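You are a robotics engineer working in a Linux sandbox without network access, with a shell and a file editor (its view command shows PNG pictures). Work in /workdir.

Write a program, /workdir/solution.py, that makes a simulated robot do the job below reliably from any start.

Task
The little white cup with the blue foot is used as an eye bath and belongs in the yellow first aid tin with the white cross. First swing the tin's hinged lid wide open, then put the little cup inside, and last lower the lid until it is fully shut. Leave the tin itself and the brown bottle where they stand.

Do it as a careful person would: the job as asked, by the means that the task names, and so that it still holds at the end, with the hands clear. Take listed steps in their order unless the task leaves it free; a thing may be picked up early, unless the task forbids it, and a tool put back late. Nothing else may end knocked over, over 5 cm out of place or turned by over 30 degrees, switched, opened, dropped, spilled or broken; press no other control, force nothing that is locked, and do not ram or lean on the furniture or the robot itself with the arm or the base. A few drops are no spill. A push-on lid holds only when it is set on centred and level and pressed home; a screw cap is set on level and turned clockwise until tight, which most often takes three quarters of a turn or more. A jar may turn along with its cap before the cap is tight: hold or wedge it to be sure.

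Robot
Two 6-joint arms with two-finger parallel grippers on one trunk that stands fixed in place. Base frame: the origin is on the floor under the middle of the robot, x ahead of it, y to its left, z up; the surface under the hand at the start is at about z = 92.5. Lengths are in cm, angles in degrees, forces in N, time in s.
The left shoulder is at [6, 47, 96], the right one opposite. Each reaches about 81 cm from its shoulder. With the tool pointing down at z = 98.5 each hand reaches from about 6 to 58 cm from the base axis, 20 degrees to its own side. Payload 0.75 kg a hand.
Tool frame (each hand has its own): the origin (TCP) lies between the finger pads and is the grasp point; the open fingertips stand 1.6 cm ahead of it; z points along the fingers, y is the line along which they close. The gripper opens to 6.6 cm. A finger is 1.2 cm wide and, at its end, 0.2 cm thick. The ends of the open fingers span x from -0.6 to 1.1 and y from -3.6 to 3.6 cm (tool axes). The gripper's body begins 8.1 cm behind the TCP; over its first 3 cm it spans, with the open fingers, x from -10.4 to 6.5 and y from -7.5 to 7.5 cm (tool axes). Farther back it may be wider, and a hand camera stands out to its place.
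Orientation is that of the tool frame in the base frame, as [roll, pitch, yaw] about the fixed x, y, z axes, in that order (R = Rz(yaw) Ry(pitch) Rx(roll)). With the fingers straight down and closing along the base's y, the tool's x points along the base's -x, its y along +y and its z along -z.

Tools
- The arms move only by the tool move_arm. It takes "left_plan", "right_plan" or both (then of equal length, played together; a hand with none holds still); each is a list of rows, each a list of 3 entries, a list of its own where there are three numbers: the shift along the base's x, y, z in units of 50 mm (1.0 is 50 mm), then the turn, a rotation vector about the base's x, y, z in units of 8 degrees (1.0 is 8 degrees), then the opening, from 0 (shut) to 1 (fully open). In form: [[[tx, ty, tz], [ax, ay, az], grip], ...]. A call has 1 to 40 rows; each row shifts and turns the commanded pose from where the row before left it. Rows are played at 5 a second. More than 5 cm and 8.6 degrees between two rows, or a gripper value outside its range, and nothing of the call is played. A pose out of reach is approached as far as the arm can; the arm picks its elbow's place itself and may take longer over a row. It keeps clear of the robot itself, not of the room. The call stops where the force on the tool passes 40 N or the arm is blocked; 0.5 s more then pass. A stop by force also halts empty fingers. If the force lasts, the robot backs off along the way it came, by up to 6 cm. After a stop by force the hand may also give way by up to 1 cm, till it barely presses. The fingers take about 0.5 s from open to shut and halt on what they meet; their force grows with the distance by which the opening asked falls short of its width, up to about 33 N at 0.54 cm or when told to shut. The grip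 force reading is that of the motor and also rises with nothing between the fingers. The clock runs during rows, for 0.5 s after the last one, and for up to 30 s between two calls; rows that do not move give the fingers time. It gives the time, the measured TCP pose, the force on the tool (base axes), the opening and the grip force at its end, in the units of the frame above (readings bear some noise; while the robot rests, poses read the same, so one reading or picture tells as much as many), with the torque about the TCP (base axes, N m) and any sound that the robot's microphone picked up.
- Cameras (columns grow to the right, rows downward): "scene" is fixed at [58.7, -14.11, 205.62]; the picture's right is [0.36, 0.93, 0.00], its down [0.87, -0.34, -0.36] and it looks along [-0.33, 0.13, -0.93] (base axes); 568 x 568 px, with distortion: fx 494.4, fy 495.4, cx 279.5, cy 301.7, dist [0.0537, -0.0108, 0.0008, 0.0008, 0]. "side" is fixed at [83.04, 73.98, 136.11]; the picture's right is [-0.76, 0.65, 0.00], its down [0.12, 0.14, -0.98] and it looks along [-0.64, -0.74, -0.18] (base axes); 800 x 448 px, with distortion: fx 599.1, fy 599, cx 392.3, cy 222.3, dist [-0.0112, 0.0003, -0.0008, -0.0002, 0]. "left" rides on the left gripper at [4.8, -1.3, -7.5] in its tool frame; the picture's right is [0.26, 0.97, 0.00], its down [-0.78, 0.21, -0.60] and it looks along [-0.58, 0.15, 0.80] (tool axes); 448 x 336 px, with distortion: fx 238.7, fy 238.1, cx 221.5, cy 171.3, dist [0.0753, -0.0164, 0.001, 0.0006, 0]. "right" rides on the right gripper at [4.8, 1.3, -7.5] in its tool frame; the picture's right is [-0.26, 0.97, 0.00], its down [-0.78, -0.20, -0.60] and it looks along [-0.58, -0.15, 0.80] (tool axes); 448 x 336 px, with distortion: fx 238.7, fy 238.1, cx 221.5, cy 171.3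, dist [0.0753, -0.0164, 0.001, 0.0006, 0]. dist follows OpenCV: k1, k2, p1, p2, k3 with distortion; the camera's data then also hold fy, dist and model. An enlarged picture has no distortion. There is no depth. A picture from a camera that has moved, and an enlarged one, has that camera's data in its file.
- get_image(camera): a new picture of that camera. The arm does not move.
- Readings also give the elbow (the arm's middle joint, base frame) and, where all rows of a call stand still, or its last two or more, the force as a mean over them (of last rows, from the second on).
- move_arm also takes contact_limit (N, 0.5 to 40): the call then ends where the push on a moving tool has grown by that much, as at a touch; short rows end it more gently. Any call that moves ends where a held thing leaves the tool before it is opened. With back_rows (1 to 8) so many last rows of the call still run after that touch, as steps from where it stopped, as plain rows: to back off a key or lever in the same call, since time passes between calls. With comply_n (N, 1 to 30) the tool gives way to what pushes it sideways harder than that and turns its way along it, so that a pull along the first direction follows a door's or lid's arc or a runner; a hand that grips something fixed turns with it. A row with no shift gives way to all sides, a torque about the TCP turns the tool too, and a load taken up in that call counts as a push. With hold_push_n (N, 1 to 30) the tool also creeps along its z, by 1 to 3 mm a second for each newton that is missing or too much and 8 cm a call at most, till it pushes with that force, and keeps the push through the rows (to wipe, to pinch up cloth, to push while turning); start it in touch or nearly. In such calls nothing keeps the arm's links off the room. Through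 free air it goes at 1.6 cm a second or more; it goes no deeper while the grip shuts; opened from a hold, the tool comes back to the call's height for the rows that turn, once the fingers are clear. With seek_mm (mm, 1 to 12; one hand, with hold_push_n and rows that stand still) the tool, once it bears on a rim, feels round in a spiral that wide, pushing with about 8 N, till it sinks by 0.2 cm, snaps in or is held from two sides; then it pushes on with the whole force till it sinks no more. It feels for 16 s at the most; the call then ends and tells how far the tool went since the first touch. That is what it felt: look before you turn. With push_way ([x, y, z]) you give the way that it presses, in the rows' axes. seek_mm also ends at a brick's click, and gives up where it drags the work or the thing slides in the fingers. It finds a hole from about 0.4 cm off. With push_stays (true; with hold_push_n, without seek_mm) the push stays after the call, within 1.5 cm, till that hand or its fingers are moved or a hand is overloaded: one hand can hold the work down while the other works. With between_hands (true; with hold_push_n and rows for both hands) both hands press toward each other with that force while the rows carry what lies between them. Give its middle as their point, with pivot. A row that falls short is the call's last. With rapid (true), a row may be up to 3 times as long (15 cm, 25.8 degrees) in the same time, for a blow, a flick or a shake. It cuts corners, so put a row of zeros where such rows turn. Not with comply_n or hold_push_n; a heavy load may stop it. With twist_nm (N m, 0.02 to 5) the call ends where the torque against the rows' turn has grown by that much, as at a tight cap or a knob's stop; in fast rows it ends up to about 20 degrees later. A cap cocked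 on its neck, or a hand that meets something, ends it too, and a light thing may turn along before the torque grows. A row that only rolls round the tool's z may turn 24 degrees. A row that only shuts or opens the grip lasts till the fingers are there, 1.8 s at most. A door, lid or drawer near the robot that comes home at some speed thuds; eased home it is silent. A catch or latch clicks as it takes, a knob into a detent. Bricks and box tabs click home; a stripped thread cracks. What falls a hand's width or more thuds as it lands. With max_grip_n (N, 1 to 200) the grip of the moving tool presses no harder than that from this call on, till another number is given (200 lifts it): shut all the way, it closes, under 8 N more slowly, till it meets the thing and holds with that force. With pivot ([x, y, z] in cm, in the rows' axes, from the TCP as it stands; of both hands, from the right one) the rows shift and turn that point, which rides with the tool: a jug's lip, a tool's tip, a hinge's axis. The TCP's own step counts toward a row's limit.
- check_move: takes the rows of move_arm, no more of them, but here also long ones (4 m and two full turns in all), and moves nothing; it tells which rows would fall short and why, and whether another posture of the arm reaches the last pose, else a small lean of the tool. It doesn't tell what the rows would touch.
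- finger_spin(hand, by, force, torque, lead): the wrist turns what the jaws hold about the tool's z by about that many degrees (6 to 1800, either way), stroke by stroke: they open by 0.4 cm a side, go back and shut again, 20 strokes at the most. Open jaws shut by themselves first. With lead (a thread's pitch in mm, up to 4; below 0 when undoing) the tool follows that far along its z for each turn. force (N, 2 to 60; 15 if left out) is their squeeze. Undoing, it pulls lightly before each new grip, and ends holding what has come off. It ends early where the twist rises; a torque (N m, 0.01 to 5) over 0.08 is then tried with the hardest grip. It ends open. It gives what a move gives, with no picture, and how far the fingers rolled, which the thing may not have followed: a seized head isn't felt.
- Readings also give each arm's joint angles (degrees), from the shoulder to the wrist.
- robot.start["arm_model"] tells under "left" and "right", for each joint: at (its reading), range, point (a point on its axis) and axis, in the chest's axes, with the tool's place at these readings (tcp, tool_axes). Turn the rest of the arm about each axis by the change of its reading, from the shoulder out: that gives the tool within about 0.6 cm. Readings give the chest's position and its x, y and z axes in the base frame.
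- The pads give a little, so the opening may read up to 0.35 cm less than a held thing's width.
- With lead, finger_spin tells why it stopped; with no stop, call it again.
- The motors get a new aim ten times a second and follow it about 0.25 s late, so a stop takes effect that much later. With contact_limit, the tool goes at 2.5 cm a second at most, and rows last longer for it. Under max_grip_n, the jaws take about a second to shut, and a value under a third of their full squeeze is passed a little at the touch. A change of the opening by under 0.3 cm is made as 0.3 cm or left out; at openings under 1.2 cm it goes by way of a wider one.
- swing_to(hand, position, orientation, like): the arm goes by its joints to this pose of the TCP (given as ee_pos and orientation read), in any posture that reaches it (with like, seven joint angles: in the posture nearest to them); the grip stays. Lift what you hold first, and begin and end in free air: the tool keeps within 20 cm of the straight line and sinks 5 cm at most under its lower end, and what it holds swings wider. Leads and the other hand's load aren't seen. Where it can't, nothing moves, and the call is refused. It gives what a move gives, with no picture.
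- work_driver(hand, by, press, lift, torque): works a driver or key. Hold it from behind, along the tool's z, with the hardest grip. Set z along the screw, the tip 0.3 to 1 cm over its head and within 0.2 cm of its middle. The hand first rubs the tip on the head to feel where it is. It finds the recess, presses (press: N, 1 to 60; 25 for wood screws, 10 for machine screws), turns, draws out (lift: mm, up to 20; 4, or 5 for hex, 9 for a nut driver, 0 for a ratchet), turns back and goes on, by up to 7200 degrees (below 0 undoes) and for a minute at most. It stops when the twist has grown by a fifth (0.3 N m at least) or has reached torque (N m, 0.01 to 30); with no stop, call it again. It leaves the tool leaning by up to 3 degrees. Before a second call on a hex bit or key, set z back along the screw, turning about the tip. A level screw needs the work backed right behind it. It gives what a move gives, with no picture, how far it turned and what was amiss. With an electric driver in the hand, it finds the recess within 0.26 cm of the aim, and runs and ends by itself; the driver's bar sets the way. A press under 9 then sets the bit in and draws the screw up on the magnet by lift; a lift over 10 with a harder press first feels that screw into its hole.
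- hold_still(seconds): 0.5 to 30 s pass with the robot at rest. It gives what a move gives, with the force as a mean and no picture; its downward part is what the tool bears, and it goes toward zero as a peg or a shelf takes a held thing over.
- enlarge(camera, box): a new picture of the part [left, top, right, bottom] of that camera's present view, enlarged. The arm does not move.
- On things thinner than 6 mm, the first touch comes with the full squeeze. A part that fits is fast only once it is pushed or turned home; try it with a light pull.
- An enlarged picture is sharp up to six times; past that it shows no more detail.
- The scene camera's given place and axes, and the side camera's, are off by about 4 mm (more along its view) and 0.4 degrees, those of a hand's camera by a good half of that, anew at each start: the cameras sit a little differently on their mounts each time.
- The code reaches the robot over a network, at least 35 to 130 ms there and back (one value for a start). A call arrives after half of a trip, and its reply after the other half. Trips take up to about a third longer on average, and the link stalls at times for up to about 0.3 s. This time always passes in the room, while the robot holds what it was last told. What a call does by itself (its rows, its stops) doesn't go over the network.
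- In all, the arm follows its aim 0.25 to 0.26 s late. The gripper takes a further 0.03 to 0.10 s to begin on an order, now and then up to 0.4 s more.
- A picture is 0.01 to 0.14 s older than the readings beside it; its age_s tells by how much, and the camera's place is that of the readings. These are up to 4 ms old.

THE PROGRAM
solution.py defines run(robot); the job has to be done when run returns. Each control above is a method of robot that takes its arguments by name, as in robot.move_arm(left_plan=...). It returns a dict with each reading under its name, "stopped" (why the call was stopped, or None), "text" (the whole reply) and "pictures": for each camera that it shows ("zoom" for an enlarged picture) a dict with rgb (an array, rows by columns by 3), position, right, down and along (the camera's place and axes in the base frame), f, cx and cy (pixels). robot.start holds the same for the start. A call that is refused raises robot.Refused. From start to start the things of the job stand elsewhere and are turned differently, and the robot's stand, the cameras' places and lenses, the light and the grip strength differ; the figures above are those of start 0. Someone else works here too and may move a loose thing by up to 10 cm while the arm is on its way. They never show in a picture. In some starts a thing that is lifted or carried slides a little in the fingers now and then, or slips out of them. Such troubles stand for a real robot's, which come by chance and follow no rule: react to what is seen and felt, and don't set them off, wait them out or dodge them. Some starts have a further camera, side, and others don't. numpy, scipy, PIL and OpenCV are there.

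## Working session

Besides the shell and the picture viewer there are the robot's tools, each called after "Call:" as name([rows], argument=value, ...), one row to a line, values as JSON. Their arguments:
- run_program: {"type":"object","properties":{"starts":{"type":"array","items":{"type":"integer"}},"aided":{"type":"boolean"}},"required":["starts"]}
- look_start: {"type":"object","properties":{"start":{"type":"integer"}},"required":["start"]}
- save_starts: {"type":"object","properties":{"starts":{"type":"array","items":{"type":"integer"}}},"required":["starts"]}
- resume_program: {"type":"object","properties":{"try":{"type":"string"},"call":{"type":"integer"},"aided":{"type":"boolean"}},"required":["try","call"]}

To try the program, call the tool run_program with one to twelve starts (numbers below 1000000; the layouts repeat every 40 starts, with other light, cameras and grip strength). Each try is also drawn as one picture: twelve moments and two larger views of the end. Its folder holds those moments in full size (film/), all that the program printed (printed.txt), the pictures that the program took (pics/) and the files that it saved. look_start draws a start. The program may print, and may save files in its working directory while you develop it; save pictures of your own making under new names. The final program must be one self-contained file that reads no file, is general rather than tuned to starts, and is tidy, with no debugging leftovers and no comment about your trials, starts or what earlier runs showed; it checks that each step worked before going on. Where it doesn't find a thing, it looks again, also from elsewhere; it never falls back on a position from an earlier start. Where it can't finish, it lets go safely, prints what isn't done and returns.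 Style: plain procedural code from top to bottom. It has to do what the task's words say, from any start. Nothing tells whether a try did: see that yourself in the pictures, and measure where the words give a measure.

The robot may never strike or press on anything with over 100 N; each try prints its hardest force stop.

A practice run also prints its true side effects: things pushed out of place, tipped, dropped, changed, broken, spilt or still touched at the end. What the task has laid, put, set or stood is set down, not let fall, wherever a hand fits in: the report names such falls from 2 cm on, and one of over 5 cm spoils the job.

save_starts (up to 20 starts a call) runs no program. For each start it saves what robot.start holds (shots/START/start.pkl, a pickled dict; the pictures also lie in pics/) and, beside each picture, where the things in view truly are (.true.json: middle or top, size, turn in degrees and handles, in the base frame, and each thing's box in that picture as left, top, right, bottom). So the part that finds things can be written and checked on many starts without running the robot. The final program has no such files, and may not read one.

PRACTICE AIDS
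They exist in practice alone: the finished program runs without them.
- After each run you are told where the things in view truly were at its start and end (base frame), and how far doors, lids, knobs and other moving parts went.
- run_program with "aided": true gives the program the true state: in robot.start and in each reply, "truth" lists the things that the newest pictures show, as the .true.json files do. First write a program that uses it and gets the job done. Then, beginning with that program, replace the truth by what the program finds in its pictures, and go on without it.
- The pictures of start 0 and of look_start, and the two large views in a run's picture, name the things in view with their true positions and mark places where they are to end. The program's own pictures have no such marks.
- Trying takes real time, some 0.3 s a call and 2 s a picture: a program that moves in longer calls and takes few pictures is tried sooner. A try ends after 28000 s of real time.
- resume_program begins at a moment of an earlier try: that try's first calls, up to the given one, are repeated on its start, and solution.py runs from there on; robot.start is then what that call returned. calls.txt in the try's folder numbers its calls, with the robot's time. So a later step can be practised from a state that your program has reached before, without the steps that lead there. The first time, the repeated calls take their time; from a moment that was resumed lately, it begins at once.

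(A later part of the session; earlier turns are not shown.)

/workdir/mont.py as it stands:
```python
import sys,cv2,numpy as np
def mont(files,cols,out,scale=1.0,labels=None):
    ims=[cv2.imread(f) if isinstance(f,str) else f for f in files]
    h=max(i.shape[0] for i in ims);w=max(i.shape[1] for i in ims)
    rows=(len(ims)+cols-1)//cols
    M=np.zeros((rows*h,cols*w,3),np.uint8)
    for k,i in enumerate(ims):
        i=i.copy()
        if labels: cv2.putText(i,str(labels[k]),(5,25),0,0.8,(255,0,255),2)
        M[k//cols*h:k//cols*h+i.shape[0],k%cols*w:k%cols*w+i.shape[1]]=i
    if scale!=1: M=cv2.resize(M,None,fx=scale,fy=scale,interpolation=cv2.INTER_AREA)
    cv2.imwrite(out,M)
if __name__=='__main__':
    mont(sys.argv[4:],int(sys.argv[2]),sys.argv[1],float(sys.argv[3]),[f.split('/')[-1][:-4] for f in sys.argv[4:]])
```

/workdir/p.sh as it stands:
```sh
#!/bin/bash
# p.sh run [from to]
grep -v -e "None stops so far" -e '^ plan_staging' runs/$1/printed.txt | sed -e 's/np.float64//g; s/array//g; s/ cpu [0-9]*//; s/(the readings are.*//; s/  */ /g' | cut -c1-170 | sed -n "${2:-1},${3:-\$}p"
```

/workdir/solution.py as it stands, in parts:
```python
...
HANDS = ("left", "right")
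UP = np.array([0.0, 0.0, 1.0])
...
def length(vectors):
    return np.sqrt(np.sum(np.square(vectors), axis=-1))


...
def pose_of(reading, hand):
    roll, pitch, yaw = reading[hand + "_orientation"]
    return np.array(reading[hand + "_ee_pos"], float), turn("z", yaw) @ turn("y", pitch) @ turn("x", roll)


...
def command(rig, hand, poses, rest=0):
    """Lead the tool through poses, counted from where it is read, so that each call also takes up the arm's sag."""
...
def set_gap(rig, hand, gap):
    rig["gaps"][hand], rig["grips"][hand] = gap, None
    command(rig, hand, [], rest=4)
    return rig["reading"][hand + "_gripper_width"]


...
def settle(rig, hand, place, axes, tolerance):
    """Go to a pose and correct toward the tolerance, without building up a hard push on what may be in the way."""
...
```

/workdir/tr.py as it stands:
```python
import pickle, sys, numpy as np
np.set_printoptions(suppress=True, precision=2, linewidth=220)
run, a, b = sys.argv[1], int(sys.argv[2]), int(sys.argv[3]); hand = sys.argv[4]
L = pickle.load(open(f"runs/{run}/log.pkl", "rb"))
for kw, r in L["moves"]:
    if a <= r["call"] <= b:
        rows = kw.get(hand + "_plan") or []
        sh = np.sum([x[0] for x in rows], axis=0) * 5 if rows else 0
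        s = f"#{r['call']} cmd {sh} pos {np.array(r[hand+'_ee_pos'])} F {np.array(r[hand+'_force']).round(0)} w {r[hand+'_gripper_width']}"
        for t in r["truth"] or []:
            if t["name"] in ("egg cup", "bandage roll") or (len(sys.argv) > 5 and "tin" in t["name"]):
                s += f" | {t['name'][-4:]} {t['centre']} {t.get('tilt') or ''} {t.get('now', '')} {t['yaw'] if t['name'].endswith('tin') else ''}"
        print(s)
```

View /tmp/m.png

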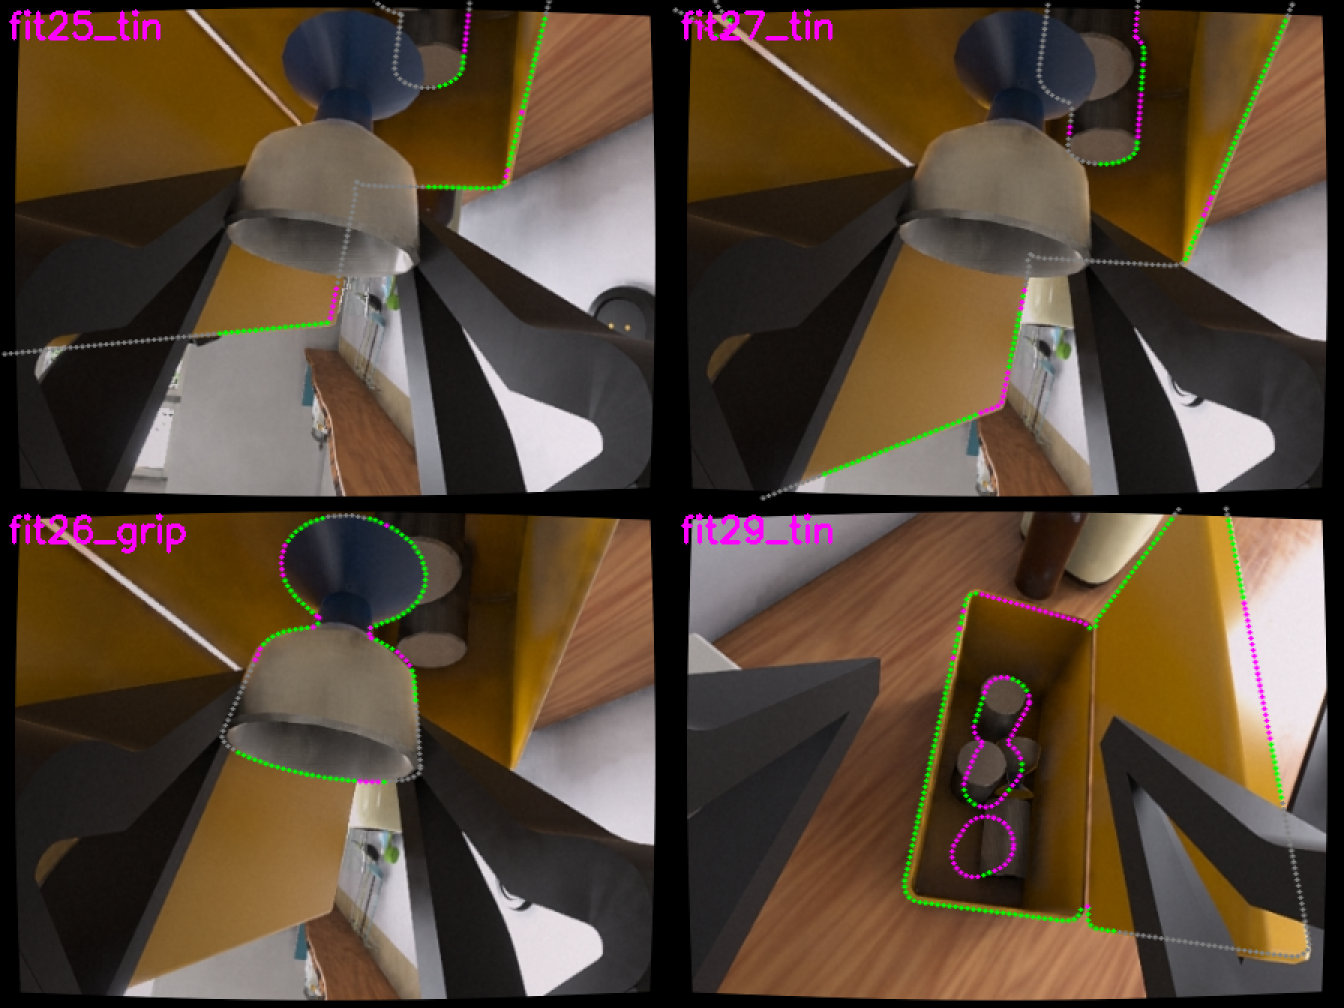

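```bash
cd /workdir && ./p.sh 011_start8 | grep -v "TRUE egg" | head -100
```

```text
 TRUE first aid tin lid (-0.0,) #1
 TRUE first aid tin (52.8, 3.1, 99.5, 0, 85.0) #1
 TRUE medicine bottle (57.0, -23.3, 101.0, 0, 0) #1
 FIT 1 find [52.31 3.79 -4.61 -0. 0.01 0.03 -0. ] share 0.97 206/213 sd [0.2 0.2 0.2 0. 0.1 0.1 0.1] #1
 plan_look t=None #2 +0 cost 0.0 left [ 35.3 5.93 116.86] hpr(-60,45,-90)
 travel t=8.2 #4 +2 left off 0.30 at [ 35.3 5.93 116.86] hpr(-60,45,-90)
 FIT 2 tin [ 1.56 0.72 0.73 0.38 -0.15 -0.41 -0. ] share 0.91 116/128 sd [0.6 0.8 0.8 0.5 0.6 0.4 0. ] #5
survey t=8.2 #6 +2 tin [52.31 3.79 -4.61] lid 0.0 cup [ 36.63 -18.34 0.74 0. ] inside False bottle [ 56.87 -22.63] spots 34
 plan_opening t=8.2 #6 +0 cost 5.1 ('left', -1, (5.149031562104609), ([11.18, 87.74, -4.71, 15.04]))
 travel t=25.4 #8 +2 left off 0.23 at [ 56.25 22.07 105.91] hpr(-97,-5,105)
 FIT 3 tin [ 0.45 2.76 -0.7 0.05 -0.59 0.08 -0. ] share 0.76 37/50 0/0 sd [1.2 1. 1.9 0.9 0.4 0.6 0. ] #9
 creep t=30.9 #15 +6 off 0.24 at [ 59.82 17.29 106. ] hpr(-97,-5,105)
 FIT 4 tin [ 0.62 2.3 -0.25 0.06 -0.68 0.11 -0. ] share 0.67 94/135 40/63 sd [0.4 0.4 0.3 0.2 0.1 0.2 0. ] #16
 creep t=36.1 #22 +6 off 0.13 at [ 58.9 16.37 107.08] hpr(-97,-5,105)
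 FIT 5 tin [ 0.64 1.99 0.04 0.29 -0.73 0.01 0. ] share 0.75 114/139 51/82 sd [0.3 0.3 0.2 0.1 0.1 0.1 0. ] #23
 TRUE first aid tin (52.5, 3.0, 99.5, 0, 86.0) #29
 TRUE first aid tin lid (2.2,) #39
 TRUE first aid tin lid (4.8,) #45
 TRUE first aid tin lid (7.7,) #47
 TRUE first aid tin lid (9.9,) #52
 TRUE first aid tin lid (12.3,) #55
 creep t=62.7 #55 +32 off 0.14 at [ 57.71 16.46 112.19] hpr(-97,-5,105)
 TRUE first aid tin (52.4, 2.9, 99.5, 0, 86.0) #56
 FIT 6 tin [ 0.64 1.63 0.21 0.22 -0.78 -0.2 13.7 ] share 0.52 79/149 28/62 sd [0.4 0.5 0.3 0.2 0.1 0.2 0.6] #56
 TRUE first aid tin (52.0, 3.0, 99.5, 0, 88.0) #59
 TRUE first aid tin lid (33.2,) #61
 TRUE first aid tin (51.7, 3.1, 99.5, 0, 90.0) #65
 TRUE first aid tin lid (55.5,) #67
 TRUE first aid tin lid (80.4,) #73
 creep t=85.0 #81 +1 off 0.17 at [ 50.51 21.12 119.39] hpr(-97,-5,105)
open_lid t=85.0 #81 +71 
 TRUE first aid tin lid (84.8,) #82
 TRUE first aid tin (51.5, 3.2, 99.5, 0, 91.0) #82
 travel t=95.7 #84 +3 left off 0.15 at [ 30.03 47.03 115.85] hpr(-166,90,-166)
 FIT 7 find [51.25 3.87 1.11 85.23 0. -0. -0. ] share 1.00 151/152 sd [0.2 0.2 0.3 0.8 0.1 0.1 0.1] #85
 plan_look t=95.7 #85 +0 cost 0.0 left [ 52.59 23.8 112.06] hpr(-60,-0,135)
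 travel t=106.9 #87 +2 left off 0.22 at [ 52.59 23.8 112.06] hpr(-60,-0,135)
 FIT 8 tin [ 0.45 1.2 0.35 0.44 -0.82 -0.49 86.91] share 0.78 88/116 11/12 sd [0.4 0.5 0.4 0.3 0.1 0.3 1.6] #88
survey t=106.9 #89 +5 tin [51.25 3.87 1.11] lid 86.9 cup [ 36.63 -18.34 1.2 0. ] inside False bottle [ 56.88 -22.63] spots 24
 plan_opening t=106.9 #89 +0 cost 6.8 ('left', -1, (6.813592952208352), ([ 10.16, 74.7 , 1.01, -23.46]))
 travel t=135.6 #95 +6 left off 0.29 at [ 52.86 18.34 120.06] hpr(-104,1,67)
 FIT 9 tin [-0.46 -0.17 -0.45 0.08 -0.15 0.07 86.88] share 0.95 36/38 sd [0.5 2.7 1.3 1.1 0.4 0.7 1.5] #96
 creep t=139.2 #100 +4 off 0.12 at [ 51.84 16.13 121.9 ] hpr(-104,1,67)
 FIT 10 tin [-0.7 -0.06 -0.49 0.09 -0.15 -0.01 86.9 ] share 0.81 13/16 sd [0.6 0.9 0.6 0.4 0.4 0.3 1.4] #101
open_lid RAISED the hand camera doesn't show the tin where it was seen t=139.2 #101 
Trouble: the hand camera doesn't show the tin where it was seen
 creep t=143.2 #104 +3 off 0.47 at [ 52.15 19.79 120.75] hpr(-104,1,67)
 travel t=155.4 #107 +3 left off 0.37 at [ 30.03 47.03 115.85] hpr(-166,90,-166)
 FIT 11 find [51.25 3.87 1.1 85.46 0. -0. 0. ] share 0.99 150/151 sd [0.2 0.2 0.3 0.7 0.1 0.1 0.1] #108
 plan_look t=155.4 #108 +0 cost 0.0 left [ 57.71 22.77 112.06] hpr(-75,-0,135)
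 travel t=165.9 #110 +2 left off 0.18 at [ 57.71 22.77 112.06] hpr(-75,-0,135)
 FIT 12 tin [ 0.4 1.79 -0.78 -0.45 -0.75 -0.25 88.56] share 0.84 102/118 38/48 sd [0.5 0.6 0.5 0.3 0.1 0.3 2.1] #111
survey t=165.9 #112 +5 tin [51.25 3.87 1.1 ] lid 88.6 cup [ 36.63 -18.34 0.72 0. ] inside False bottle [ 56.88 -22.63] spots 24
 plan_carrying t=165.9 #112 +0 cost 8.9 left grip hpr(180,35,180) spin 130 seats 3 [51.38 -3.13 99.9 ]
 travel t=205.1 #115 +3 left off 0.34 at [ 31.83 -12.73 102.23] hpr(-49,35,180)
 FIT 13 cup [-0.62 -0.6 0.19 0.08 -1.08 0.51] share 0.90 62/70 sd [1.4 1.1 2.5 0.9 0.8 0.6] #116
 creep t=209.6 #121 +5 off 0.17 at [ 34.33 -15.66 98.96] hpr(-49,35,180)
 FIT 14 cup [-0.47 -0.3 0.23 -0.06 -0.92 0.33] share 0.90 79/89 sd [0.7 0.6 1.3 0.4 0.3 0.2] #122
 creep t=215.5 #129 +7 off 0.16 at [ 36.2 -17.84 96.95] hpr(-49,35,180)
 FIT 15 cup [ 0.16 0.14 0.11 -0.21 -0.72 0.09] share 0.97 101/104 sd [0.5 0.5 1.3 0.3 0.3 0.1] #130
 creep t=219.2 #134 +4 off 0.11 at [ 36.2 -17.84 96.95] hpr(-49,35,180)
 set_gap t=220.8 #135 +1 4.25
 creep t=222.4 #137 +2 off 0.71 at [ 36.2 -17.84 101.95] hpr(-49,35,180)
 FIT 16 grip [-0.97 0.33 -0.06 -0.18 0.05] share 0.93 69/75 sd [0.5 1. 0. 0. 0. ] #138
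 creep t=224.7 #139 +1 off 0.86 at [ 35.44 -16.02 103.03] hpr(-50,35,180)
pick_cup t=224.7 #139 +23 
 plan_lowering t=224.7 #139 +0 cost 6.6 ('left', (6.647733652261929), ([ 0.47, 2.97, -268.66, 7.45, 1.36, -0.11, 0.52, 0.51, -6.4 , 0.34, 0.52])) foot [ 51.01 11.39 100.6
 NOTE 237.2 None left hand out of reach, approached as far as the arm can: row 29 (row 29: the arm is stretched; short by 0.5 cm and 4.0 degrees) #140
 NOTE 238.1 None left hand out of reach, approached as far as the arm can: row 1 (row 1: the arm is stretched; short by 0.3 cm and 3.0 degrees) #141
 travel t=251.2 #145 +6 left off 0.21 at [ 50.53 22.01 120.73] hpr(-90,35,178)
 FIT 17 grip [-0.21 1.43 0.06 0.02 -0. ] share 0.97 72/74 sd [0.5 0.6 0. 0. 0. ] #146
 FIT 18 tin [ 0.64 2.35 1.56 -0.2 -1.3 -0.8 87.8 ] share 0.97 55/55 19/22 sd [0.4 0.9 0.6 0.3 0.3 0.3 1.3] #146
 creep t=262.2 #158 +12 off 0.36 at [ 51.6 12.66 113.66] hpr(-91,35,176)
 TRUE first aid tin lid (85.4,) #159
 FIT 19 grip [ 0.12 0.24 -0.03 0.05 -0.04] share 0.96 72/75 sd [0.5 0.6 0. 0. 0. ] #159
 FIT 20 tin [ 0.66 2.41 1.65 -0.08 -1.31 -0.76 88.56] share 0.37 16/60 16/27 sd [0.5 0.7 0.6 0.3 0.3 0.3 1.5] #159
 creep t=267.5 #165 +6 off 0.14 at [ 51.37 12.62 109.32] hpr(-91,32,176)
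 FIT 21 grip [-1.82 0.83 -0.01 -0.05 0.05] share 0.77 55/73 sd [1. 0.8 0. 0. 0.1] #166
 FIT 22 tin [ 0.79 2.38 1.48 0.07 -1.16 -0.56 88.56] share 0.43 16/61 27/44 sd [0.5 0.7 0.5 0.2 0.3 0.3 1.5] #166
 NOTE 281.4 stopped in row 1 (left hand): the force on the tool passed its limit at 40 N 
creep RAISED the left arm was stopped (stopped in row 1 (left hand): the force on the tool passed its limit at 40 N 
set_cup_down RAISED the left arm was stopped (stopped in row 1 (left hand): the force on the tool passed its limit at 40 N 
Trouble: the left arm was stopped (stopped in row 1 (left hand): the force on the tool passed its limit at 40 N 
 creep t=285.5 #186 +4 off 0.18 at [ 53.35 14.87 115.45] hpr(-91,31,176)
 TRUE first aid tin lid (85.5,) #187
 TRUE first aid tin (51.3, 3.3, 99.5, 0, 91.0) #187
 travel t=293.4 #188 +2 left off 0.23 at [ 30.03 47.03 115.85] hpr(-166,90,-166)
 FIT 23 find [51.14 3.94 1.65 85.7 0. -0. 0. ] share 0.99 150/151 sd [0.2 0.2 0.3 0.8 0.1 0.1 0.1] #189
 plan_look t=293.4 #189 +0 cost 0.0 left [ 57.59 22.85 112.06] hpr(-75,-0,135)
 travel t=304.7 #192 +3 left off 0.12 at [ 57.59 22.85 112.06] hpr(-75,-0,135)
 FIT 24 grip [ 1.53 -1.14 -0.04 -0.03 0.02] share 0.64 47/74 sd [0.5 0.6 0. 0. 0.1] #193
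 FIT 25 tin [ 1.7 0.72 -0.39 0.2 -0.27 -0.81 86.84] share 0.98 45/46 0/0 0/0 sd [1.3 1.3 1.9 0.9 0.7 0.6 4.1] #193
survey t=304.7 #193 +5 tin [51.14 3.94 1.65] lid 86.8 cup None inside False bottle [ 56.88 -22.64] spots 26
 plan_lowering t=304.7 #193 +0 cost 12.2 ('left', (12.229327978761363), ([ 0.49, 17.93, 179.51, -4.49, -0.15, -0.01, 0.02, 0.11, 0.22, -0. , -0.04])) foot [39.99 30.02 92
 travel t=329.9 #196 +3 left off 0.25 at [ 39.69 22.32 121.06] hpr(-2,41,178)
 FIT 26 grip [ 0.22 0.01 -0.02 0.03 -0.02] share 1.00 72/72 sd [0.5 0.6 0. 0. 0. ] #197
 FIT 27 tin [-0.01 0.22 1.6 -0.04 -0.19 0.04 86.84] share 1.00 45/46 sd [1.1 1.4 1. 1.1 1.1 1. 1.5] #197
 creep t=341.0 #210 +13 off 0.17 at [ 39.75 30.13 105.82] hpr(-2,40,178)
 FIT 28 grip [-0.17 -0.02 -0.03 0.03 0.04] share 1.00 71/71 sd [0.5 0.6 0. 0. 0. ] #211
 FIT 29 tin [ 0.07 0.59 1.26 0.08 -0.34 -0. 86.84] share 1.00 54/54 sd [0.6 0.5 0.6 0.4 0.3 0.3 1.5] #211
```

```bash
cd /workdir && python3 tr.py 011_start8 165 184 left x | sed 's/| roll \[5[0-9.]*, [-0-9.]*, 96.4\]//2g' | cut -c1-260; grep -n "passed its limit" runs/011_start8/printed.txt | head -3; cat calib.py | head -40; cat dev.py; cat t_plan.py; cat t_put.py
```

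```text
#165 cmd [-0.05  0.06 -1.13] pos [ 51.06  11.23 108.79] F [ 25. -10.   4.] w 4.22 |  lid [45.2, 3.1, 112.3]  85.4  |  cup [51.1, 10.5, 106.8] 4   |  tin [51.5, 3.2, 99.5]   91.0 | roll [51.3, 10.2, 96.4]           
#167 cmd [ 0.01 -0.01 -0.73] pos [ 50.96  11.3  108.09] F [24. -9.  4.] w 4.22 |  lid [45.2, 3.1, 112.3]  85.4  |  cup [51.0, 10.5, 106.1] 4   |  tin [51.5, 3.2, 99.5]   91.0 | roll [51.3, 10.2, 96.4]           
#168 cmd [ 0.12 -0.09 -0.75] pos [ 50.87  11.32 108.13] F [-1. -0. -4.] w 4.25 |  lid [45.2, 3.1, 112.3]  85.4  |  cup [50.9, 10.5, 106.1] 4   |  tin [51.5, 3.2, 99.5]   91.0 | roll [51.3, 10.2, 96.4]           
#169 cmd [ 0.21 -0.11 -0.79] pos [ 50.9   11.36 108.13] F [-17.   7.  -6.] w 4.22 |  lid [45.2, 3.1, 112.3]  85.4  |  cup [50.9, 10.6, 106.1] 4   |  tin [51.5, 3.2, 99.5]   91.0 | roll [51.3, 10.2, 96.4]           
#170 cmd [ 0.18 -0.15 -0.79] pos [ 51.04  11.27 107.64] F [-19.  10.  -5.] w 4.22 |  lid [45.2, 3.1, 112.3]  85.4  |  cup [51.0, 10.5, 105.7] 4   |  tin [51.5, 3.2, 99.5]   91.0 | roll [51.3, 10.2, 96.4]           
#171 cmd [ 0.04 -0.06 -0.3 ] pos [ 51.06  11.26 107.51] F [-16.   7.  -3.] w 4.22 |  lid [45.2, 3.1, 112.3]  85.4  |  cup [51.1, 10.5, 105.5] 4   |  tin [51.5, 3.2, 99.5]   91.0 | roll [51.3, 10.2, 96.4]           
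#172 cmd [ 0.04 -0.06 -0.9 ] pos [ 51.25  11.2  107.  ] F [3. 0. 5.] w 4.22 |  lid [45.2, 3.1, 112.3]  85.4  |  cup [51.3, 10.4, 105.0] 4   |  tin [51.5, 3.2, 99.5]   91.0 | roll [51.3, 10.2, 96.4]           
#173 cmd [-0.15  0.   -0.39] pos [ 51.2   11.1  106.87] F [-11.   5.   1.] w 4.22 |  lid [45.2, 3.1, 112.3]  85.4  |  cup [51.2, 10.3, 104.9] 4   |  tin [51.5, 3.2, 99.5]   91.0 | roll [51.3, 10.2, 96.4]           
#174 cmd [-0.1   0.1  -0.26] pos [ 51.2   11.1  106.87] F [10. -5. 10.] w 4.22 |  lid [45.2, 3.1, 112.3]  85.4  |  cup [51.2, 10.3, 104.9] 4   |  tin [51.5, 3.2, 99.5]   91.0 | roll [51.3, 10.2, 96.4]           
#175 cmd [-0.1   0.1  -0.26] pos [ 51.19  11.12 106.88] F [19. -9. 14.] w 4.25 |  lid [45.2, 3.1, 112.3]  85.4  |  cup [51.2, 10.3, 104.9] 5   |  tin [51.4, 3.2, 99.5]   91.0 | roll [51.3, 10.2, 96.4]           
#176 cmd [-0.09  0.08 -0.27] pos [ 51.07  11.19 106.87] F [ 23. -11.  17.] w 4.25 |  lid [45.1, 3.2, 112.3]  85.4  |  cup [51.0, 10.4, 104.9] 5   |  tin [51.4, 3.3, 99.5]   91.0 | roll [51.2, 10.3, 96.4]           
#177 cmd [-0.01  0.01 -0.97] pos [ 50.99  11.25 106.85] F [ 8. -3. 15.] w 4.25 |  lid [45.1, 3.2, 112.3]  85.4  |  cup [51.0, 10.4, 104.9] 5   |  tin [51.3, 3.3, 99.5]   91.0 | roll [51.2, 10.3, 96.4]           
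#178 cmd [ 0.07 -0.05 -0.95] pos [ 51.    11.24 106.86] F [24. -8. 26.] w 4.25 |  lid [45.1, 3.2, 112.3]  85.4  |  cup [51.0, 10.4, 104.9] 5   |  tin [51.3, 3.3, 99.5]   91.0 | roll [51.2, 10.3, 96.4]           
#179 cmd [ 0.06 -0.04 -0.96] pos [ 50.99  11.25 106.85] F [-7.  2. 18.] w 4.25 |  lid [45.1, 3.2, 112.3]  85.4  |  cup [51.0, 10.4, 104.9] 5   |  tin [51.3, 3.3, 99.5]   91.0 | roll [51.2, 10.3, 96.4]           
#180 cmd [ 0.07 -0.05 -0.95] pos [ 51.    11.24 106.83] F [-18.   8.  20.] w 4.25 |  lid [45.1, 3.2, 112.3]  85.4  |  cup [51.0, 10.4, 104.9] 5   |  tin [51.3, 3.3, 99.5]   91.0 | roll [51.2, 10.3, 96.4]           
#181 cmd [ 0.06 -0.04 -0.93] pos [ 51.02  11.23 106.81] F [-22.  12.  24.] w 4.25 |  lid [45.1, 3.2, 112.3]  85.4  |  cup [51.0, 10.4, 104.9] 5   |  tin [51.3, 3.3, 99.5]   91.0 | roll [51.2, 10.3, 96.4]           
#182 cmd [-0.   -0.03 -1.63] pos [ 51.03  11.2  106.93] F [-9.  4. -4.] w 4.22 |  lid [45.1, 3.2, 112.3]  85.5  |  cup [51.0, 10.4, 104.9] 5   |  tin [51.3, 3.3, 99.5]   91.0 | roll [51.2, 10.3, 96.4]           
#183 cmd [0.52 0.57 1.98] pos [ 51.4   11.79 108.85] F [-17.   6.  -7.] w 4.22 |  lid [45.1, 3.2, 112.3]  85.5  |  cup [51.4, 11.0, 106.9] 5   |  tin [51.3, 3.3, 99.5]   91.0 | roll [51.2, 10.3, 96.4]           
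#184 cmd [0.66 0.54 2.03] pos [ 51.96  12.29 111.5 ] F [-21.   7.  -7.] w 4.22 |  lid [45.1, 3.2, 112.3]  85.5  |  cup [52.0, 11.5, 109.5] 5   |  tin [51.3, 3.3, 99.5]   91.0 | roll [51.2, 10.3, 96.4]           
107:    NOTE 281.4 stopped in row 1 (left hand): the force on the tool passed its limit at 40 N (the readings are from after the stop); the commanded pose is now the measured one stops so far: 1, the hardest at 40 N / stopped in row 1 (left hand): the force on the tool passed its limit at 40 N (the readings are from after the stop); the commanded pose is now the measured one #182
108:creep RAISED the left arm was stopped (stopped in row 1 (left hand): the force on the tool passed its limit at 40 N (the readings are from after the stop); the commanded pose is now the measured one) t=281.4 #182 
109:set_cup_down RAISED the left arm was stopped (stopped in row 1 (left hand): the force on the tool passed its limit at 40 N (the readings are from after the stop); the commanded pose is now the measured one) t=281.4 #182 
import sys
import glob
DBG=[]
for _f in sorted(glob.glob('/workdir/parts/*.py')): exec(compile(open(_f).read(),_f,'exec'))
np.set_printoptions(suppress=True,precision=2,linewidth=170)
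import dev,pickle,glob
from mont import mont
def draw(pic,view,layers,s=2):
    rgb=pic['rgb']
    if 'dist' in pic:
        K=np.array([[pic['f'],0,pic['cx']],[0,pic['fy'],pic['cy']],[0,0,1]]);rgb=cv2.undistort(rgb,K,np.array(pic['dist']))
    im=cv2.resize(rgb[:,:,::-1],None,fx=s,fy=s,interpolation=cv2.INTER_CUBIC)
    for parts,m,h in layers:
        a,b,t,n=outline(view,parts);c=pixels(view,np.vstack(parts))[0];sp=c[a]*(1-t)+c[b]*t
        o,pk,vis=edge_offsets(m,h,sp,n,4)
        for p,oo,k,v in zip(sp,o,pk,vis):
            col=(128,128,128) if not v else (0,255,0) if abs(oo)<1.5 and k>.095 else (255,0,255)
            cv2.circle(im,tuple((((p+.5)*s-.5)*8).astype(int)),10,col,-1,cv2.LINE_AA,3)
    return im
import json,cv2,numpy as np,pickle
def loadpic(png):
    p=json.load(open(png[:-4]+'.json'))
    for k in('position','right','down','along'):p[k]=np.array(p[k])
    p['rgb']=cv2.imread(png)[:,:,::-1].copy()
    return p
def project(p,X):
    d=np.asarray(X,float)-p['position']; z=d@p['along']
    x=d@p['right']/z;y=d@p['down']/z
    if 'dist' in p:
        k1,k2,p1,p2,k3=p['dist'];r=x*x+y*y;s=1+k1*r+k2*r*r
        x,y=x*s+2*p1*x*y+p2*(r+2*x*x),y*s+p1*(r+2*y*y)+2*p2*x*y
    return np.stack([p['cx']+p['f']*x,p['cy']+p.get('fy',p['f'])*y],-1)
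def drawbox(im,p,o,R,lo,hi,col,s=1):
    C=np.array([[a,b,c] for a in(lo[0],hi[0]) for b in(lo[1],hi[1]) for c in(lo[2],hi[2])])
    U=(project(p,C@R.T+o)+0.5)*s-0.5
    for i in range(8):
        for b in(1,2,4):
            if not i&b: cv2.line(im,tuple((U[i]*16).astype(int)),tuple((U[i|b]*16).astype(int)),col,1,cv2.LINE_AA,4)
def Rz(a):
    a=np.radians(a);return np.array([[np.cos(a),-np.sin(a),0],[np.sin(a),np.cos(a),0],[0,0,1]])
def truth(s):
    t={x['name']:x for x in json.load(open(f'shots/{s}/pics/000_scene.true.json'))['things']}
    lid=t['first aid tin lid'];ax=lid['axis']
    h=np.array(lid['handles'][0])-lid['pivot']
    a=np.degrees(np.arctan2(h[1],h[0]));y=t['first aid tin']['yaw']-90
    y=y+180*round((a-y)/180)
    return dict(tin=np.array(t['first aid tin']['centre'][:2]+[92.5]),yaw=(a+y)/2,cup=np.array(t['egg cup']['centre']),bottle=t.get('medicine bottle',{}).get('centre'),all=t)
from calib import *
import calib,time
W=pickle.load(open('worlds.pkl','rb'))
CAMS={'left':(np.array([4.8,-1.3,-7.5]),np.array([-.58,.15,.8])),'right':(np.array([4.8,1.3,-7.5]),np.array([-.58,-.15,.8]))}
def hpr(A,yaw=0):
    z=A[:,2];h=np.degrees(np.arctan2(z[1],z[0]));p=np.degrees(np.arcsin(-z[2]))
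    M=aim(h,p,0).T@A;r=np.degrees(np.arctan2(M[1,0],M[0,0]))
    return f"{(h-yaw+180)%360-180:4.0f} {p:2.0f} {r:4.0f}"
def world(s,lid):
    room=dict(W[s],lid=lid,**counter_maps(W[s]['bare']))
    sp=room['free spots'];room['free spots']=sp[box_distance(into_tin(room['tin'],sp),BODY)>7][:,:2]
    return room
def margins(room,hand,P,A,lid,tips):
    A=np.broadcast_to(A,P.shape+(3,))
    return f"slack {joints_for(hand,P,A)[1].min():.1f} arm {clearance(room,arm_balls(hand,P,A),lid)[0].min():.1f} tip {clearance(room,placed(tips,P,A),lid)[0].min():.1f} back {clearance(room,arm_balls(hand,P,A),lid)[1].min():.1f}"
np.set_printoptions(precision=1)
if __name__=='__main__':
  for s in map(int,sys.argv[2:]) if sys.argv[2:] else range(40):
    o=f"{s:2d} tin {W[s]['tin'].round(0)} "
    for w in sys.argv[1]:
        t0=time.time();calib.DBG.clear()
        try:
            if w=='o':
                room=world(s,0.);h,P,A,L=plan_opening(room,CAMS);b=min(calib.DBG[:-1],key=lambda d:d[2]);o+=f"| open {h[0]} {b[1]} {b[3]} "+margins(room,h,P,A,L,finger_balls(FULL_GAP,b[1]))
            if w=='c':
                room=world(s,WIDE_OPEN);h,g,spin,seats=plan_carrying(room);c=calib.DBG[-1]
                l,_,seat,path=plan_lowering(room,h,[x[None] for x in g],np.zeros(1),seats);n=calib.DBG[-1][2];calib.DBG.append(c)
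                P,A=hand_path(*path,g)
                o+=f"| cup {room['cup'][:2].round(0)} {h[0]} {hpr(A[-1])} {'RELAY '+str(seats[0][0][:2]) if len(seats)==1 else int(n[1])} {n[3:]} l={l:.1f} "+margins(dict(room,cup=None),h,P,A,96,finger_balls(LOOSE_GAP))
            if w=='s':
                room=dict(world(s,WIDE_OPEN),cup=None);h,P,A,L=plan_shutting(room);b=min(calib.DBG[:-1],key=lambda d:d[1]);o+=f"| shut {h[0]} {b[2]} "+margins(room,h,P,A,L,finger_balls(0,1,-1))
        except Unfinished as e: o+='| FAIL '+w+str(min(calib.DBG[:-1],key=lambda d:d[-2]))
        o+=f" c={calib.DBG[-1]:.1f} {time.time()-t0:.0f}s "
    print(o,flush=True)
from t_plan import *
for s in map(int,sys.argv[1:]):
  room=world(s,WIDE_OPEN)
  for h in HANDS:
    l,g,seat,path=plan_lowering(room,h,GRIPS,np.zeros(len(GRIP_AXES)),tin_seats(room));n=calib.DBG[-1][2]
    if l>30: continue
    P,A=hand_path(*path,[x[g] for x in GRIPS]);q,sl=joints_for(h,P,A)
    span=length(P-WRIST_TO_TCP*A[...,2]-SHOULDER[h])
    r=dict(room,cup=None);ab=arm_balls(h,P,A)[-1];c=clearance(r,ab[:,None],96)[0];k=c.argmin()
    tb=placed(finger_balls(LOOSE_GAP),P,A)[-1];ct=clearance(r,tb[:,None],96)[0];kt=ct.argmin()
    print(s,room['tin'].round(),h,f"l={l:.1f}",hpr(A[-1],room['tin'][2]+180),'seat',int(n[1]),'z',n[7].round(1),'span',span[[0,-1]],'q',q[-1].round(),f'arm {c[k]:.1f}',into_tin(room['tin'],ab[k,:3]),f'tip {ct[kt]:.1f}',into_tin(room['tin'],tb[kt,:3]))
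```

```bash
cd /workdir
./p.sh 011_start24 | grep -v "TRUE egg" | grep -A22 "plan_lowering" | head -40; ./p.sh 011_start19 | grep -v "TRUE egg" | cut -c1-150 | grep -v FIT | head -90
```

```text
 plan_lowering t=118.2 #110 +0 cost 0.3 ('left', (0.28551354567392273), ([ 0.33, 1.15, 186.45, -4.31, 0.1 , 0.01, 0.01, 0.24, -0.29, 0.1 , -0.12])) foot [ 52.04 23.03 100
 travel t=133.1 #114 +4 left off 0.12 at [ 50.4 25.84 117.53] hpr(6,64,180)
 FIT 12 grip [-0.02 -0.23 -0.07 0.04 -0.11] share 0.99 68/69 sd [3.3 2.7 0. 0. 0. ] #115
 FIT 13 tin [-0.39 -2.09 -0.54 1.26 0.67 0.02 96.44] share 0.97 64/66 8/8 sd [1.3 0.8 0.5 0.4 0.9 0.2 1.4] #115
 creep t=138.7 #121 +6 off 0.31 at [ 52.09 22.82 113.33] hpr(7,64,-180)
 FIT 14 grip [-0.01 -0.2 0.01 -0. 0.08] share 1.00 70/70 sd [3.4 2.7 0. 0. 0. ] #122
 FIT 15 tin [-0.46 -2.06 -0.59 1.46 0.78 -0.17 96.22] share 0.88 54/61 13/15 sd [0.5 0.5 0.3 0.3 0.3 0.1 1.4] #122
 creep t=144.1 #129 +7 off 0.18 at [ 52.01 22.88 109.16] hpr(7,64,-179)
 FIT 16 grip [-0.88 0.17 0.01 -0.03 0. ] share 0.99 68/70 sd [3.3 2.7 0. 0. 0. ] #130
 FIT 17 tin [-0.45 -2.2 -0.46 1.54 0.92 -0.2 95.94] share 0.83 36/42 22/28 sd [0.6 0.6 0.4 0.3 0.3 0.1 1.5] #130
 creep t=155.8 #145 +15 off 0.16 at [ 51.94 22.96 104.93] hpr(7,65,-179)
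 set_gap t=157.3 #146 +1 5.7
 creep t=164.0 #155 +9 off 0.10 at [ 52.03 22.88 111.3 ] hpr(7,65,-179)
 creep t=165.9 #156 +1 off 0.25 at [ 51.5 22.88 112.65] hpr(7,65,-179)
set_cup_down t=165.9 #156 +43 
 travel t=177.5 #159 +3 left off 0.36 at [ 30.04 46.97 115.8 ] hpr(166,90,166)
 set_gap t=179.1 #160 +1 6.6
 FIT 18 find [ 52.03 23.02 186.11 95.94 0. -0. -0. ] share 1.00 133/133 sd [0.2 0.2 0.3 0.4 0.1 0.1 0.1] #161
 inside 0.8020453
survey t=179.1 #162 +4 tin [ 52.03 23.02 186.11] lid 95.9 cup None inside True bottle [60.87 -8.55] spots 34
 plan_shutting t=179.1 #162 +0 cost 3.1 ('left', (3.0702346652942563), ([-10. , -85.34, 0. , 12.3 , 31.23]))
 travel t=191.0 #164 +2 left off 0.32 at [ 55.85 44.17 114.57] hpr(-85,-0,12)
 FIT 19 tin [ 0.95 1.15 -3.86 -0.16 -0.06 0.04 95.73] share 0.87 39/76 sd [2.8 1.6 2. 1. 0.3 1. 1.4] #165
 TRUE first aid tin lid (-0.0,) #1
 TRUE first aid tin (47.1, 12.6, 99.5, 0, -89.0) #1
 TRUE medicine bottle (57.0, -22.7, 101.0, 0, 0) #1
 plan_look t=None #1 +0 cost 0.0 right [ 35.79 -22.93 123.92] hpr(90,60,135)
 travel t=7.0 #3 +2 right off 0.19 at [ 35.79 -22.93 123.92] hpr(90,60,135)
 plan_look t=7.0 #5 +0 cost 0.0 left [ 28.53 13.01 115.53] hpr(-15,75,-0)
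 travel t=14.5 #7 +2 right off 0.21 at [ 30.07 -46.95 115.81] hpr(166,90,166)
 travel t=20.4 #9 +2 left off 0.34 at [ 28.53 13.01 115.53] hpr(-15,75,-0)
survey t=20.4 #11 +6 tin [ 46.77 11.86 180.47] lid 0.0 cup [51.16 -9.76 -0.33 0. ] inside False bottle [ 51.37 -22.9 ] spots 14
 plan_opening t=20.4 #11 +0 cost 0.0 ('left', -1, (4.290941168825181e-06), ([0.68, 1.11, 7.96, 0.01]))
 travel t=35.1 #13 +2 left off 0.26 at [ 30.56 21.6 104. ] hpr(2,8,90)
 creep t=41.6 #22 +8 off 0.20 at [ 37.65 11.21 106.63] hpr(2,8,90)
 creep t=49.2 #33 +10 off 0.23 at [ 39.44 11.24 107.49] hpr(2,8,90)
 TRUE first aid tin lid (2.8,) #42
 TRUE first aid tin lid (4.8,) #43
 TRUE first aid tin lid (7.0,) #44
 TRUE first aid tin lid (11.0,) #46
 TRUE first aid tin lid (13.0,) #47
 creep t=59.4 #47 +13 off 0.06 at [ 40.63 11.25 112.6 ] hpr(2,8,90)
 TRUE first aid tin lid (13.3,) #48
 TRUE first aid tin (47.2, 12.6, 99.5, 0, -89.0) #48
 TRUE first aid tin lid (34.9,) #52
 TRUE first aid tin lid (56.7,) #60
 TRUE first aid tin lid (79.0,) #65
 TRUE first aid tin lid (88.8,) #67
 TRUE first aid tin lid (93.1,) #68
 TRUE first aid tin lid (96.8,) #69
 creep t=82.9 #77 +1 off 0.13 at [ 46.7 11.16 120.33] hpr(2,8,90)
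open_lid t=82.9 #77 +62 
 TRUE first aid tin lid (96.9,) #78
 travel t=92.3 #79 +2 left off 0.46 at [ 30.02 47.03 115.81] hpr(-169,89,-169)
survey t=92.3 #81 +2 tin [ 46.82 11.74 180.78] lid 95.9 cup [51.16 -9.76 -0.25 0. ] inside False bottle [ 51.37 -22.9 ] spots 14
 plan_carrying t=92.3 #81 +0 cost 3.8 right grip hpr(180,45,180) spin 190 seats 1 [36. 10. 92.5]
 travel t=136.1 #84 +3 right off 0.24 at [ 45.46 -10.96 103.39] hpr(10,45,-180)
 creep t=138.6 #88 +3 off 0.21 at [ 48.1 -10.29 99.54] hpr(10,45,-180)
 creep t=141.7 #93 +4 off 0.15 at [50.54 -9.87 97.06] hpr(10,45,-180)
 creep t=142.8 #95 +1 off 0.09 at [50.54 -9.87 97.06] hpr(10,45,-180)
 set_gap t=144.5 #96 +1 4.32
 creep t=146.8 #99 +3 off 0.20 at [ 50.54 -9.87 102.06] hpr(10,45,-180)
 creep t=149.3 #102 +2 off 0.34 at [ 46.89 -10.94 103.87] hpr(10,45,-180)
pick_cup t=149.3 #102 +17 
 plan_lowering t=149.3 #102 +0 cost 0.1 ('right', (0.09098318708990907), ([ 0.74, 0.35, -136.68, 0.07, 0.03, 0.01, 0. , 0. , 0.14, 0.01, 0.04])) foot 
 travel t=160.7 #104 +2 right off 0.40 at [ 37.73 5.25 116.36] hpr(43,43,-180)
 creep t=168.6 #114 +9 off 0.22 at [ 35.52 9.8 105.54] hpr(44,43,-179)
 creep t=172.8 #120 +5 off 0.14 at [ 35.56 9.78 101.33] hpr(44,42,-179)
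 creep t=174.5 #123 +2 off 0.20 at [35.59 9.8 99.16] hpr(44,43,-179)
 heights [99.01 98.71 98.36 98.32 98.17 97.83 97.68 97.44 97.24 97.22 97.2 97.16 97.15]
 set_gap t=187.1 #138 +1 6.59
 creep t=196.9 #151 +13 off 0.09 at [ 35.59 9.82 103.41] hpr(44,43,-179)
 creep t=199.7 #153 +2 off 0.17 at [ 32.71 9.82 104.19] hpr(44,43,-179)
set_cup_down t=199.7 #153 +48 
 travel t=213.7 #156 +3 right off 0.48 at [ 30.07 -46.95 115.81] hpr(166,90,166)
 inside 0.0007304602
survey t=213.7 #159 +3 tin [ 46.82 11.74 180.77] lid 95.9 cup [36.11 9.9 0.74 0. ] inside False bottle [ 51.37 -22.9 ] spots 17
 plan_carrying t=213.7 #159 +0 cost 0.2 left grip hpr(180,65,180) spin 190 seats 3 [46.73 18.74 99.9 ]
 travel t=234.5 #162 +3 left off 0.38 at [ 32.44 9.19 104.08] hpr(11,65,-180)
 creep t=239.9 #170 +7 off 0.19 at [ 34.14 9.53 100.44] hpr(11,65,-180)
 creep t=243.0 #175 +4 off 0.19 at [35.59 9.8 97.27] hpr(11,65,-180)
 creep t=246.0 #180 +4 off 0.22 at [35.59 9.8 97.27] hpr(11,65,-180)
 set_gap t=247.6 #181 +1 4.02
 creep t=249.8 #184 +3 off 0.07 at [ 35.59 9.8 102.27] hpr(11,65,-180)
 creep t=251.4 #186 +1 off 0.85 at [ 33.35 9.85 103. ] hpr(10,65,180)
pick_cup t=251.4 #186 +23 
 plan_lowering t=251.4 #186 +0 cost 0.1 ('left', (0.14651359507060235), ([ 0.69, 1.09, -180.48, -2.01, -0.37, 0.02, 0.01, 0.15, 6.09, -0.09, 0.18])) f
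 travel t=260.7 #188 +2 left off 0.49 at [ 44.79 15.45 117.07] hpr(-1,62,179)
 creep t=264.4 #193 +4 off 0.43 at [ 45.86 12.02 113.12] hpr(-1,64,179)
 creep t=269.2 #200 +6 off 0.29 at [ 46.15 11.93 108.83] hpr(-2,67,179)
 creep t=280.7 #216 +15 off 0.14 at [ 46.49 11.8 104.63] hpr(-3,70,178)
 set_gap t=282.3 #217 +1 5.72
 creep t=292.1 #230 +13 off 0.36 at [ 46.06 11.94 110.96] hpr(-2,65,178)
 creep t=293.7 #231 +1 off 0.93 at [ 46.04 12.73 112.66] hpr(-3,65,178)
set_cup_down t=293.7 #231 +42 
 travel t=305.9 #234 +3 left off 0.55 at [ 30.02 47.03 115.81] hpr(-169,89,-169)
 set_gap t=307.2 #235 +1 6.59
 inside 0.5902118
 plan_look t=307.2 #237 +0 cost 0.1 left [ 43.63 15.36 122.42] hpr(0,45,-180)
 travel t=321.2 #240 +3 left off 0.54 at [ 43.63 15.36 122.42] hpr(0,45,-180)
 inside 0.60113424
survey t=321.2 #241 +7 tin [ 46.82 11.75 180.78] lid 95.9 cup None inside True bottle [ 51.37 -22.9 ] spots 20
 plan_shutting t=321.2 #241 +0 cost 1.6 ('left', (1.6460911874469082), ([-10. , -96.27, 0.2 , -18.61, 30.34]))
 travel t=335.2 #243 +2 left off 0.20 at [ 55.81 30.14 118.48] hpr(-96,0,-19)
shut_lid RAISED the hand camera doesn't show the tin where it was seen t=335.2 #244 
Trouble: the hand camera doesn't show the tin where it was seen
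 creep t=337.6 #245 +1 off 0.10 at [ 55.95 30.22 118.6 ] hpr(-96,0,-18)
 travel t=345.4 #247 +2 left off 0.11 at [ 30.02 47.03 115.81] hpr(-169,89,-169)
survey t=345.4 #248 +2 tin [ 46.82 11.75 180.77] lid 95.9 cup None inside True bottle [ 51.37 -22.9 ] spots 20
 plan_shutting t=345.4 #248 +0 cost 1.6 ('left', (1.6461263116362246), ([-10. , -96.59, 0. , -19.59, 30. ]))
 travel t=358.2 #250 +2 left off 0.10 at [ 55.89 30.22 118.75] hpr(-97,-0,-20)
shut_lid RAISED the hand camera doesn't show the tin where it was seen t=358.2 #251 
Trouble: the hand camera doesn't show the tin where it was seen
```

```bash
cd /workdir && cp solution.py old/solution_011.py && cat > exp_tail.py <<'EOF'


DBG = []
np.set_printoptions(suppress=True, precision=2, linewidth=200)
def run(robot):
    hand = "left"
    rig = {"robot": robot, "reading": robot.start, "gaps": dict.fromkeys(HANDS, 0.0), "grips": dict.fromkeys(HANDS), "errors": dict.fromkeys(HANDS, np.zeros(6))}
    command(rig, hand, [], rest=1)
    def things():
        T = rig["reading"]["truth"]
        cups = [t for t in T if t["name"] == "egg cup"]
        cup = cups[0]
        roll = min((t for t in T if t["name"] == "bandage roll"), key=lambda t: length(np.subtract(t["centre"][:2], things.c)))
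        return np.array(cup["centre"]), cup.get("tilt"), np.array(roll["centre"]), roll.get("tilt")
    things.c = [47.2, 12.6]
    print([t for t in rig["reading"]["truth"] if t["name"] in ("egg cup", "bandage roll")][:2])
    axes = pose_of(rig["reading"], hand)[1]
    for dx, dy, drop in [(0, .5, 0), (0, -1.0, 0), (0, 0, 1.0), (0, .4, 1.0), (0, -.7, .5), (0, 1.3, 0), (0, 0, 1.8), (0, -.7, 1.0), (0, .4, 1.8), (0, -1.6, 0), (0, .9, 1.2), (0, -1.2, 1.2), (0, 1.0, 1.8)]:
        for h in (1.5, 0.5, 0.0):
            for _ in range(6):
                c, ct, r, rt = things()
                d = r + [dx, dy, 6.1 + drop + h] - c
                if length(d) < (0.3 if h else 0.12): break
                command(rig, hand, [(pose_of(rig["reading"], hand)[0] + d * min(1, 2 / length(d)), axes)])
        c, ct, r, rt = things(); rel = pose_of(rig["reading"], hand)[0] - c
        s = f"want {dx, dy, drop} before {c - r - [0, 0, 6.1]} tilt {ct} roll {r} {rt}"
        set_gap(rig, hand, 5.7); command(rig, hand, [], rest=5)
        c, ct, r, rt = things()
        print(s, f"after {c - r - [0, 0, 6.1]} tilt {ct} roll {r} {rt}")
        if abs(c[2] - 102.5) > 0.4: return
        for _ in range(3): settle(rig, hand, c + rel, axes, 0.12)
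        print("   grip", set_gap(rig, hand, 0.0))
        settle(rig, hand, c + rel + 1.5 * UP, axes, 0.5)
EOF
cat parts/*.py exp_tail.py > solution.py
```

```text
(no output)
```

Call:
resume_program(try="runs/011_start19", call=200, aided=true)

```text
start 19: the program crashed; ended at 270 s after 1 calls; force stops 0; side effects: egg cup is still touched; picture: runs/012_start19/film.png
truly, at the start (base frame, cm): first aid tin lid middle [47.0, 12.6, 107.8], turned to -0.0 degrees (shut 0.0, open 100.0); egg cup middle [51.7, -8.9, 95.1], turned 92.0 degrees; first aid tin middle [47.1, 12.6, 99.5], turned -89.0 degrees; medicine bottle middle [57.0, -22.7, 101.0], turned -90.0 degrees
truly, at the end (base frame, cm): first aid tin lid middle [54.6, 12.7, 112.1], turned to 96.9 degrees (shut 0.0, open 100.0); egg cup middle [47.0, 13.2, 106.8], turned 112.0 degrees; first aid tin middle [47.2, 12.6, 99.5], turned -89.0 degrees; bandage roll middle [47.2, 12.6, 96.4]; bandage roll middle [47.4, 5.6, 96.4]; medicine bottle middle [57.0, -22.7, 101.0], turned -90.0 degrees
truly, parts that move: first aid tin lid turns from 0 (shut) to 100 (open) degrees: -0 at the start, -0 to 96.9 on the way, 96.9 at the end; toaster lever slides from 0 (shut) to 72 (open) mm: -0 at the start, -0 to -0 on the way, -0 at the end; toaster cancel button slides from 0 (shut) to 2 (open) mm: -0 at the start, -0 to -0 on the way, -0 at the end; toaster browning dial turns from 0 (shut) to 250 (open) degrees: 100 at the start, 100 to 100 on the way, 100 at the end
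[{'name': 'egg cup', 'centre': [47.0, 13.2, 106.8], 'size': [4.8, 4.8, 5.2], 'yaw': 112.0, 'tilt': 0, 'foot_top_z': [104.2, 109.5]}]
Traceback (most recent call last):
  File "solution.py", line 1475, in run
    c, ct, r, rt = things()
                   ~~~~~~^^
  File "solution.py", line 1467, in things
    roll = min((t for t in T if t["name"] == "bandage roll"), key=lambda t: length(np.subtract(t["centre"][:2], things.c)))
ValueError: min() iterable argument is empty
```

```bash
cd /workdir && sed -i 's/^    command(rig, hand, \[\], rest=1)$/    robot.get_image(camera="left"); robot.get_image(camera="scene"); command(rig, hand, [], rest=1)/' exp_tail.py && cat parts/*.py exp_tail.py > solution.py; tail -32 solution.py | head -8
```

```text
DBG = []
np.set_printoptions(suppress=True, precision=2, linewidth=200)
def run(robot):
    hand = "left"
    rig = {"robot": robot, "reading": robot.start, "gaps": dict.fromkeys(HANDS, 0.0), "grips": dict.fromkeys(HANDS), "errors": dict.fromkeys(HANDS, np.zeros(6))}
    robot.get_image(camera="left"); robot.get_image(camera="scene"); command(rig, hand, [], rest=1)
    def things():
```

Call:
resume_program(try="runs/011_start19", call=200, aided=true)

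```text
start 19: the program ran to its end; ended at 348 s after 94 calls; force stops 0; side effects: none; picture: runs/013_start19/film.png
truly, at the start (base frame, cm): first aid tin lid middle [47.0, 12.6, 107.8], turned to -0.0 degrees (shut 0.0, open 100.0); egg cup middle [51.7, -8.9, 95.1], turned 92.0 degrees; first aid tin middle [47.1, 12.6, 99.5], turned -89.0 degrees; medicine bottle middle [57.0, -22.7, 101.0], turned -90.0 degrees
truly, at the end (base frame, cm): first aid tin lid middle [54.6, 12.7, 112.1], turned to 96.9 degrees (shut 0.0, open 100.0); egg cup middle [49.3, 17.7, 100.7], turned 125.0 degrees; first aid tin middle [47.2, 12.6, 99.5], turned -89.0 degrees; bandage roll middle [47.5, 13.4, 96.6]; bandage roll middle [47.4, 5.6, 96.4]; bandage roll middle [48.0, 20.3, 96.6]; medicine bottle middle [57.0, -22.7, 101.0], turned -90.0 degrees
truly, parts that move: first aid tin lid turns from 0 (shut) to 100 (open) degrees: -0 at the start, -0 to 96.9 on the way, 96.9 at the end
[{'name': 'egg cup', 'centre': [47.0, 13.2, 106.8], 'size': [4.8, 4.8, 5.2], 'yaw': 112.0, 'tilt': 0, 'foot_top_z': [104.2, 109.5]}, {'name': 'bandage roll', 'centre': [47.2, 12.6, 96.4], 'corners': [[49.4, 12.6, 94.3], [47.2, 14.8, 95.0], [45.1, 12.6, 98.5], [47.3, 10.4, 98.5]], 'top_z': 99.9}]
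want (0, 0.5, 0) before [0.  0.4 0. ] tilt 1 roll [47.2 12.7 96.3] None after [-0.1  0.6 -0. ] tilt 2 roll [47.2 12.6 96.4] None
   grip 4.02
want (0, -1.0, 0) before [-0.1 -0.8  0.2] tilt 1 roll [47.2 12.6 96.4] None after [-0.2 -1.4 -0.1] tilt 5 roll [47.2 12.5 96.4] None
   grip 4.05
want (0, 0, 1.0) before [0. 0. 1.] tilt 3 roll [47.2 12.6 96.4] None after [ 0.   0.3 -0. ] tilt 1 roll [47.3 12.6 96.4] None
   grip 4.02
want (0, 0.4, 1.0) before [0.  0.7 0.1] tilt 1 roll [ 46.6  11.1 107.2] None after [ 1.8  4.3 -2. ] tilt 43 roll [47.5 13.4 96.6] None
```

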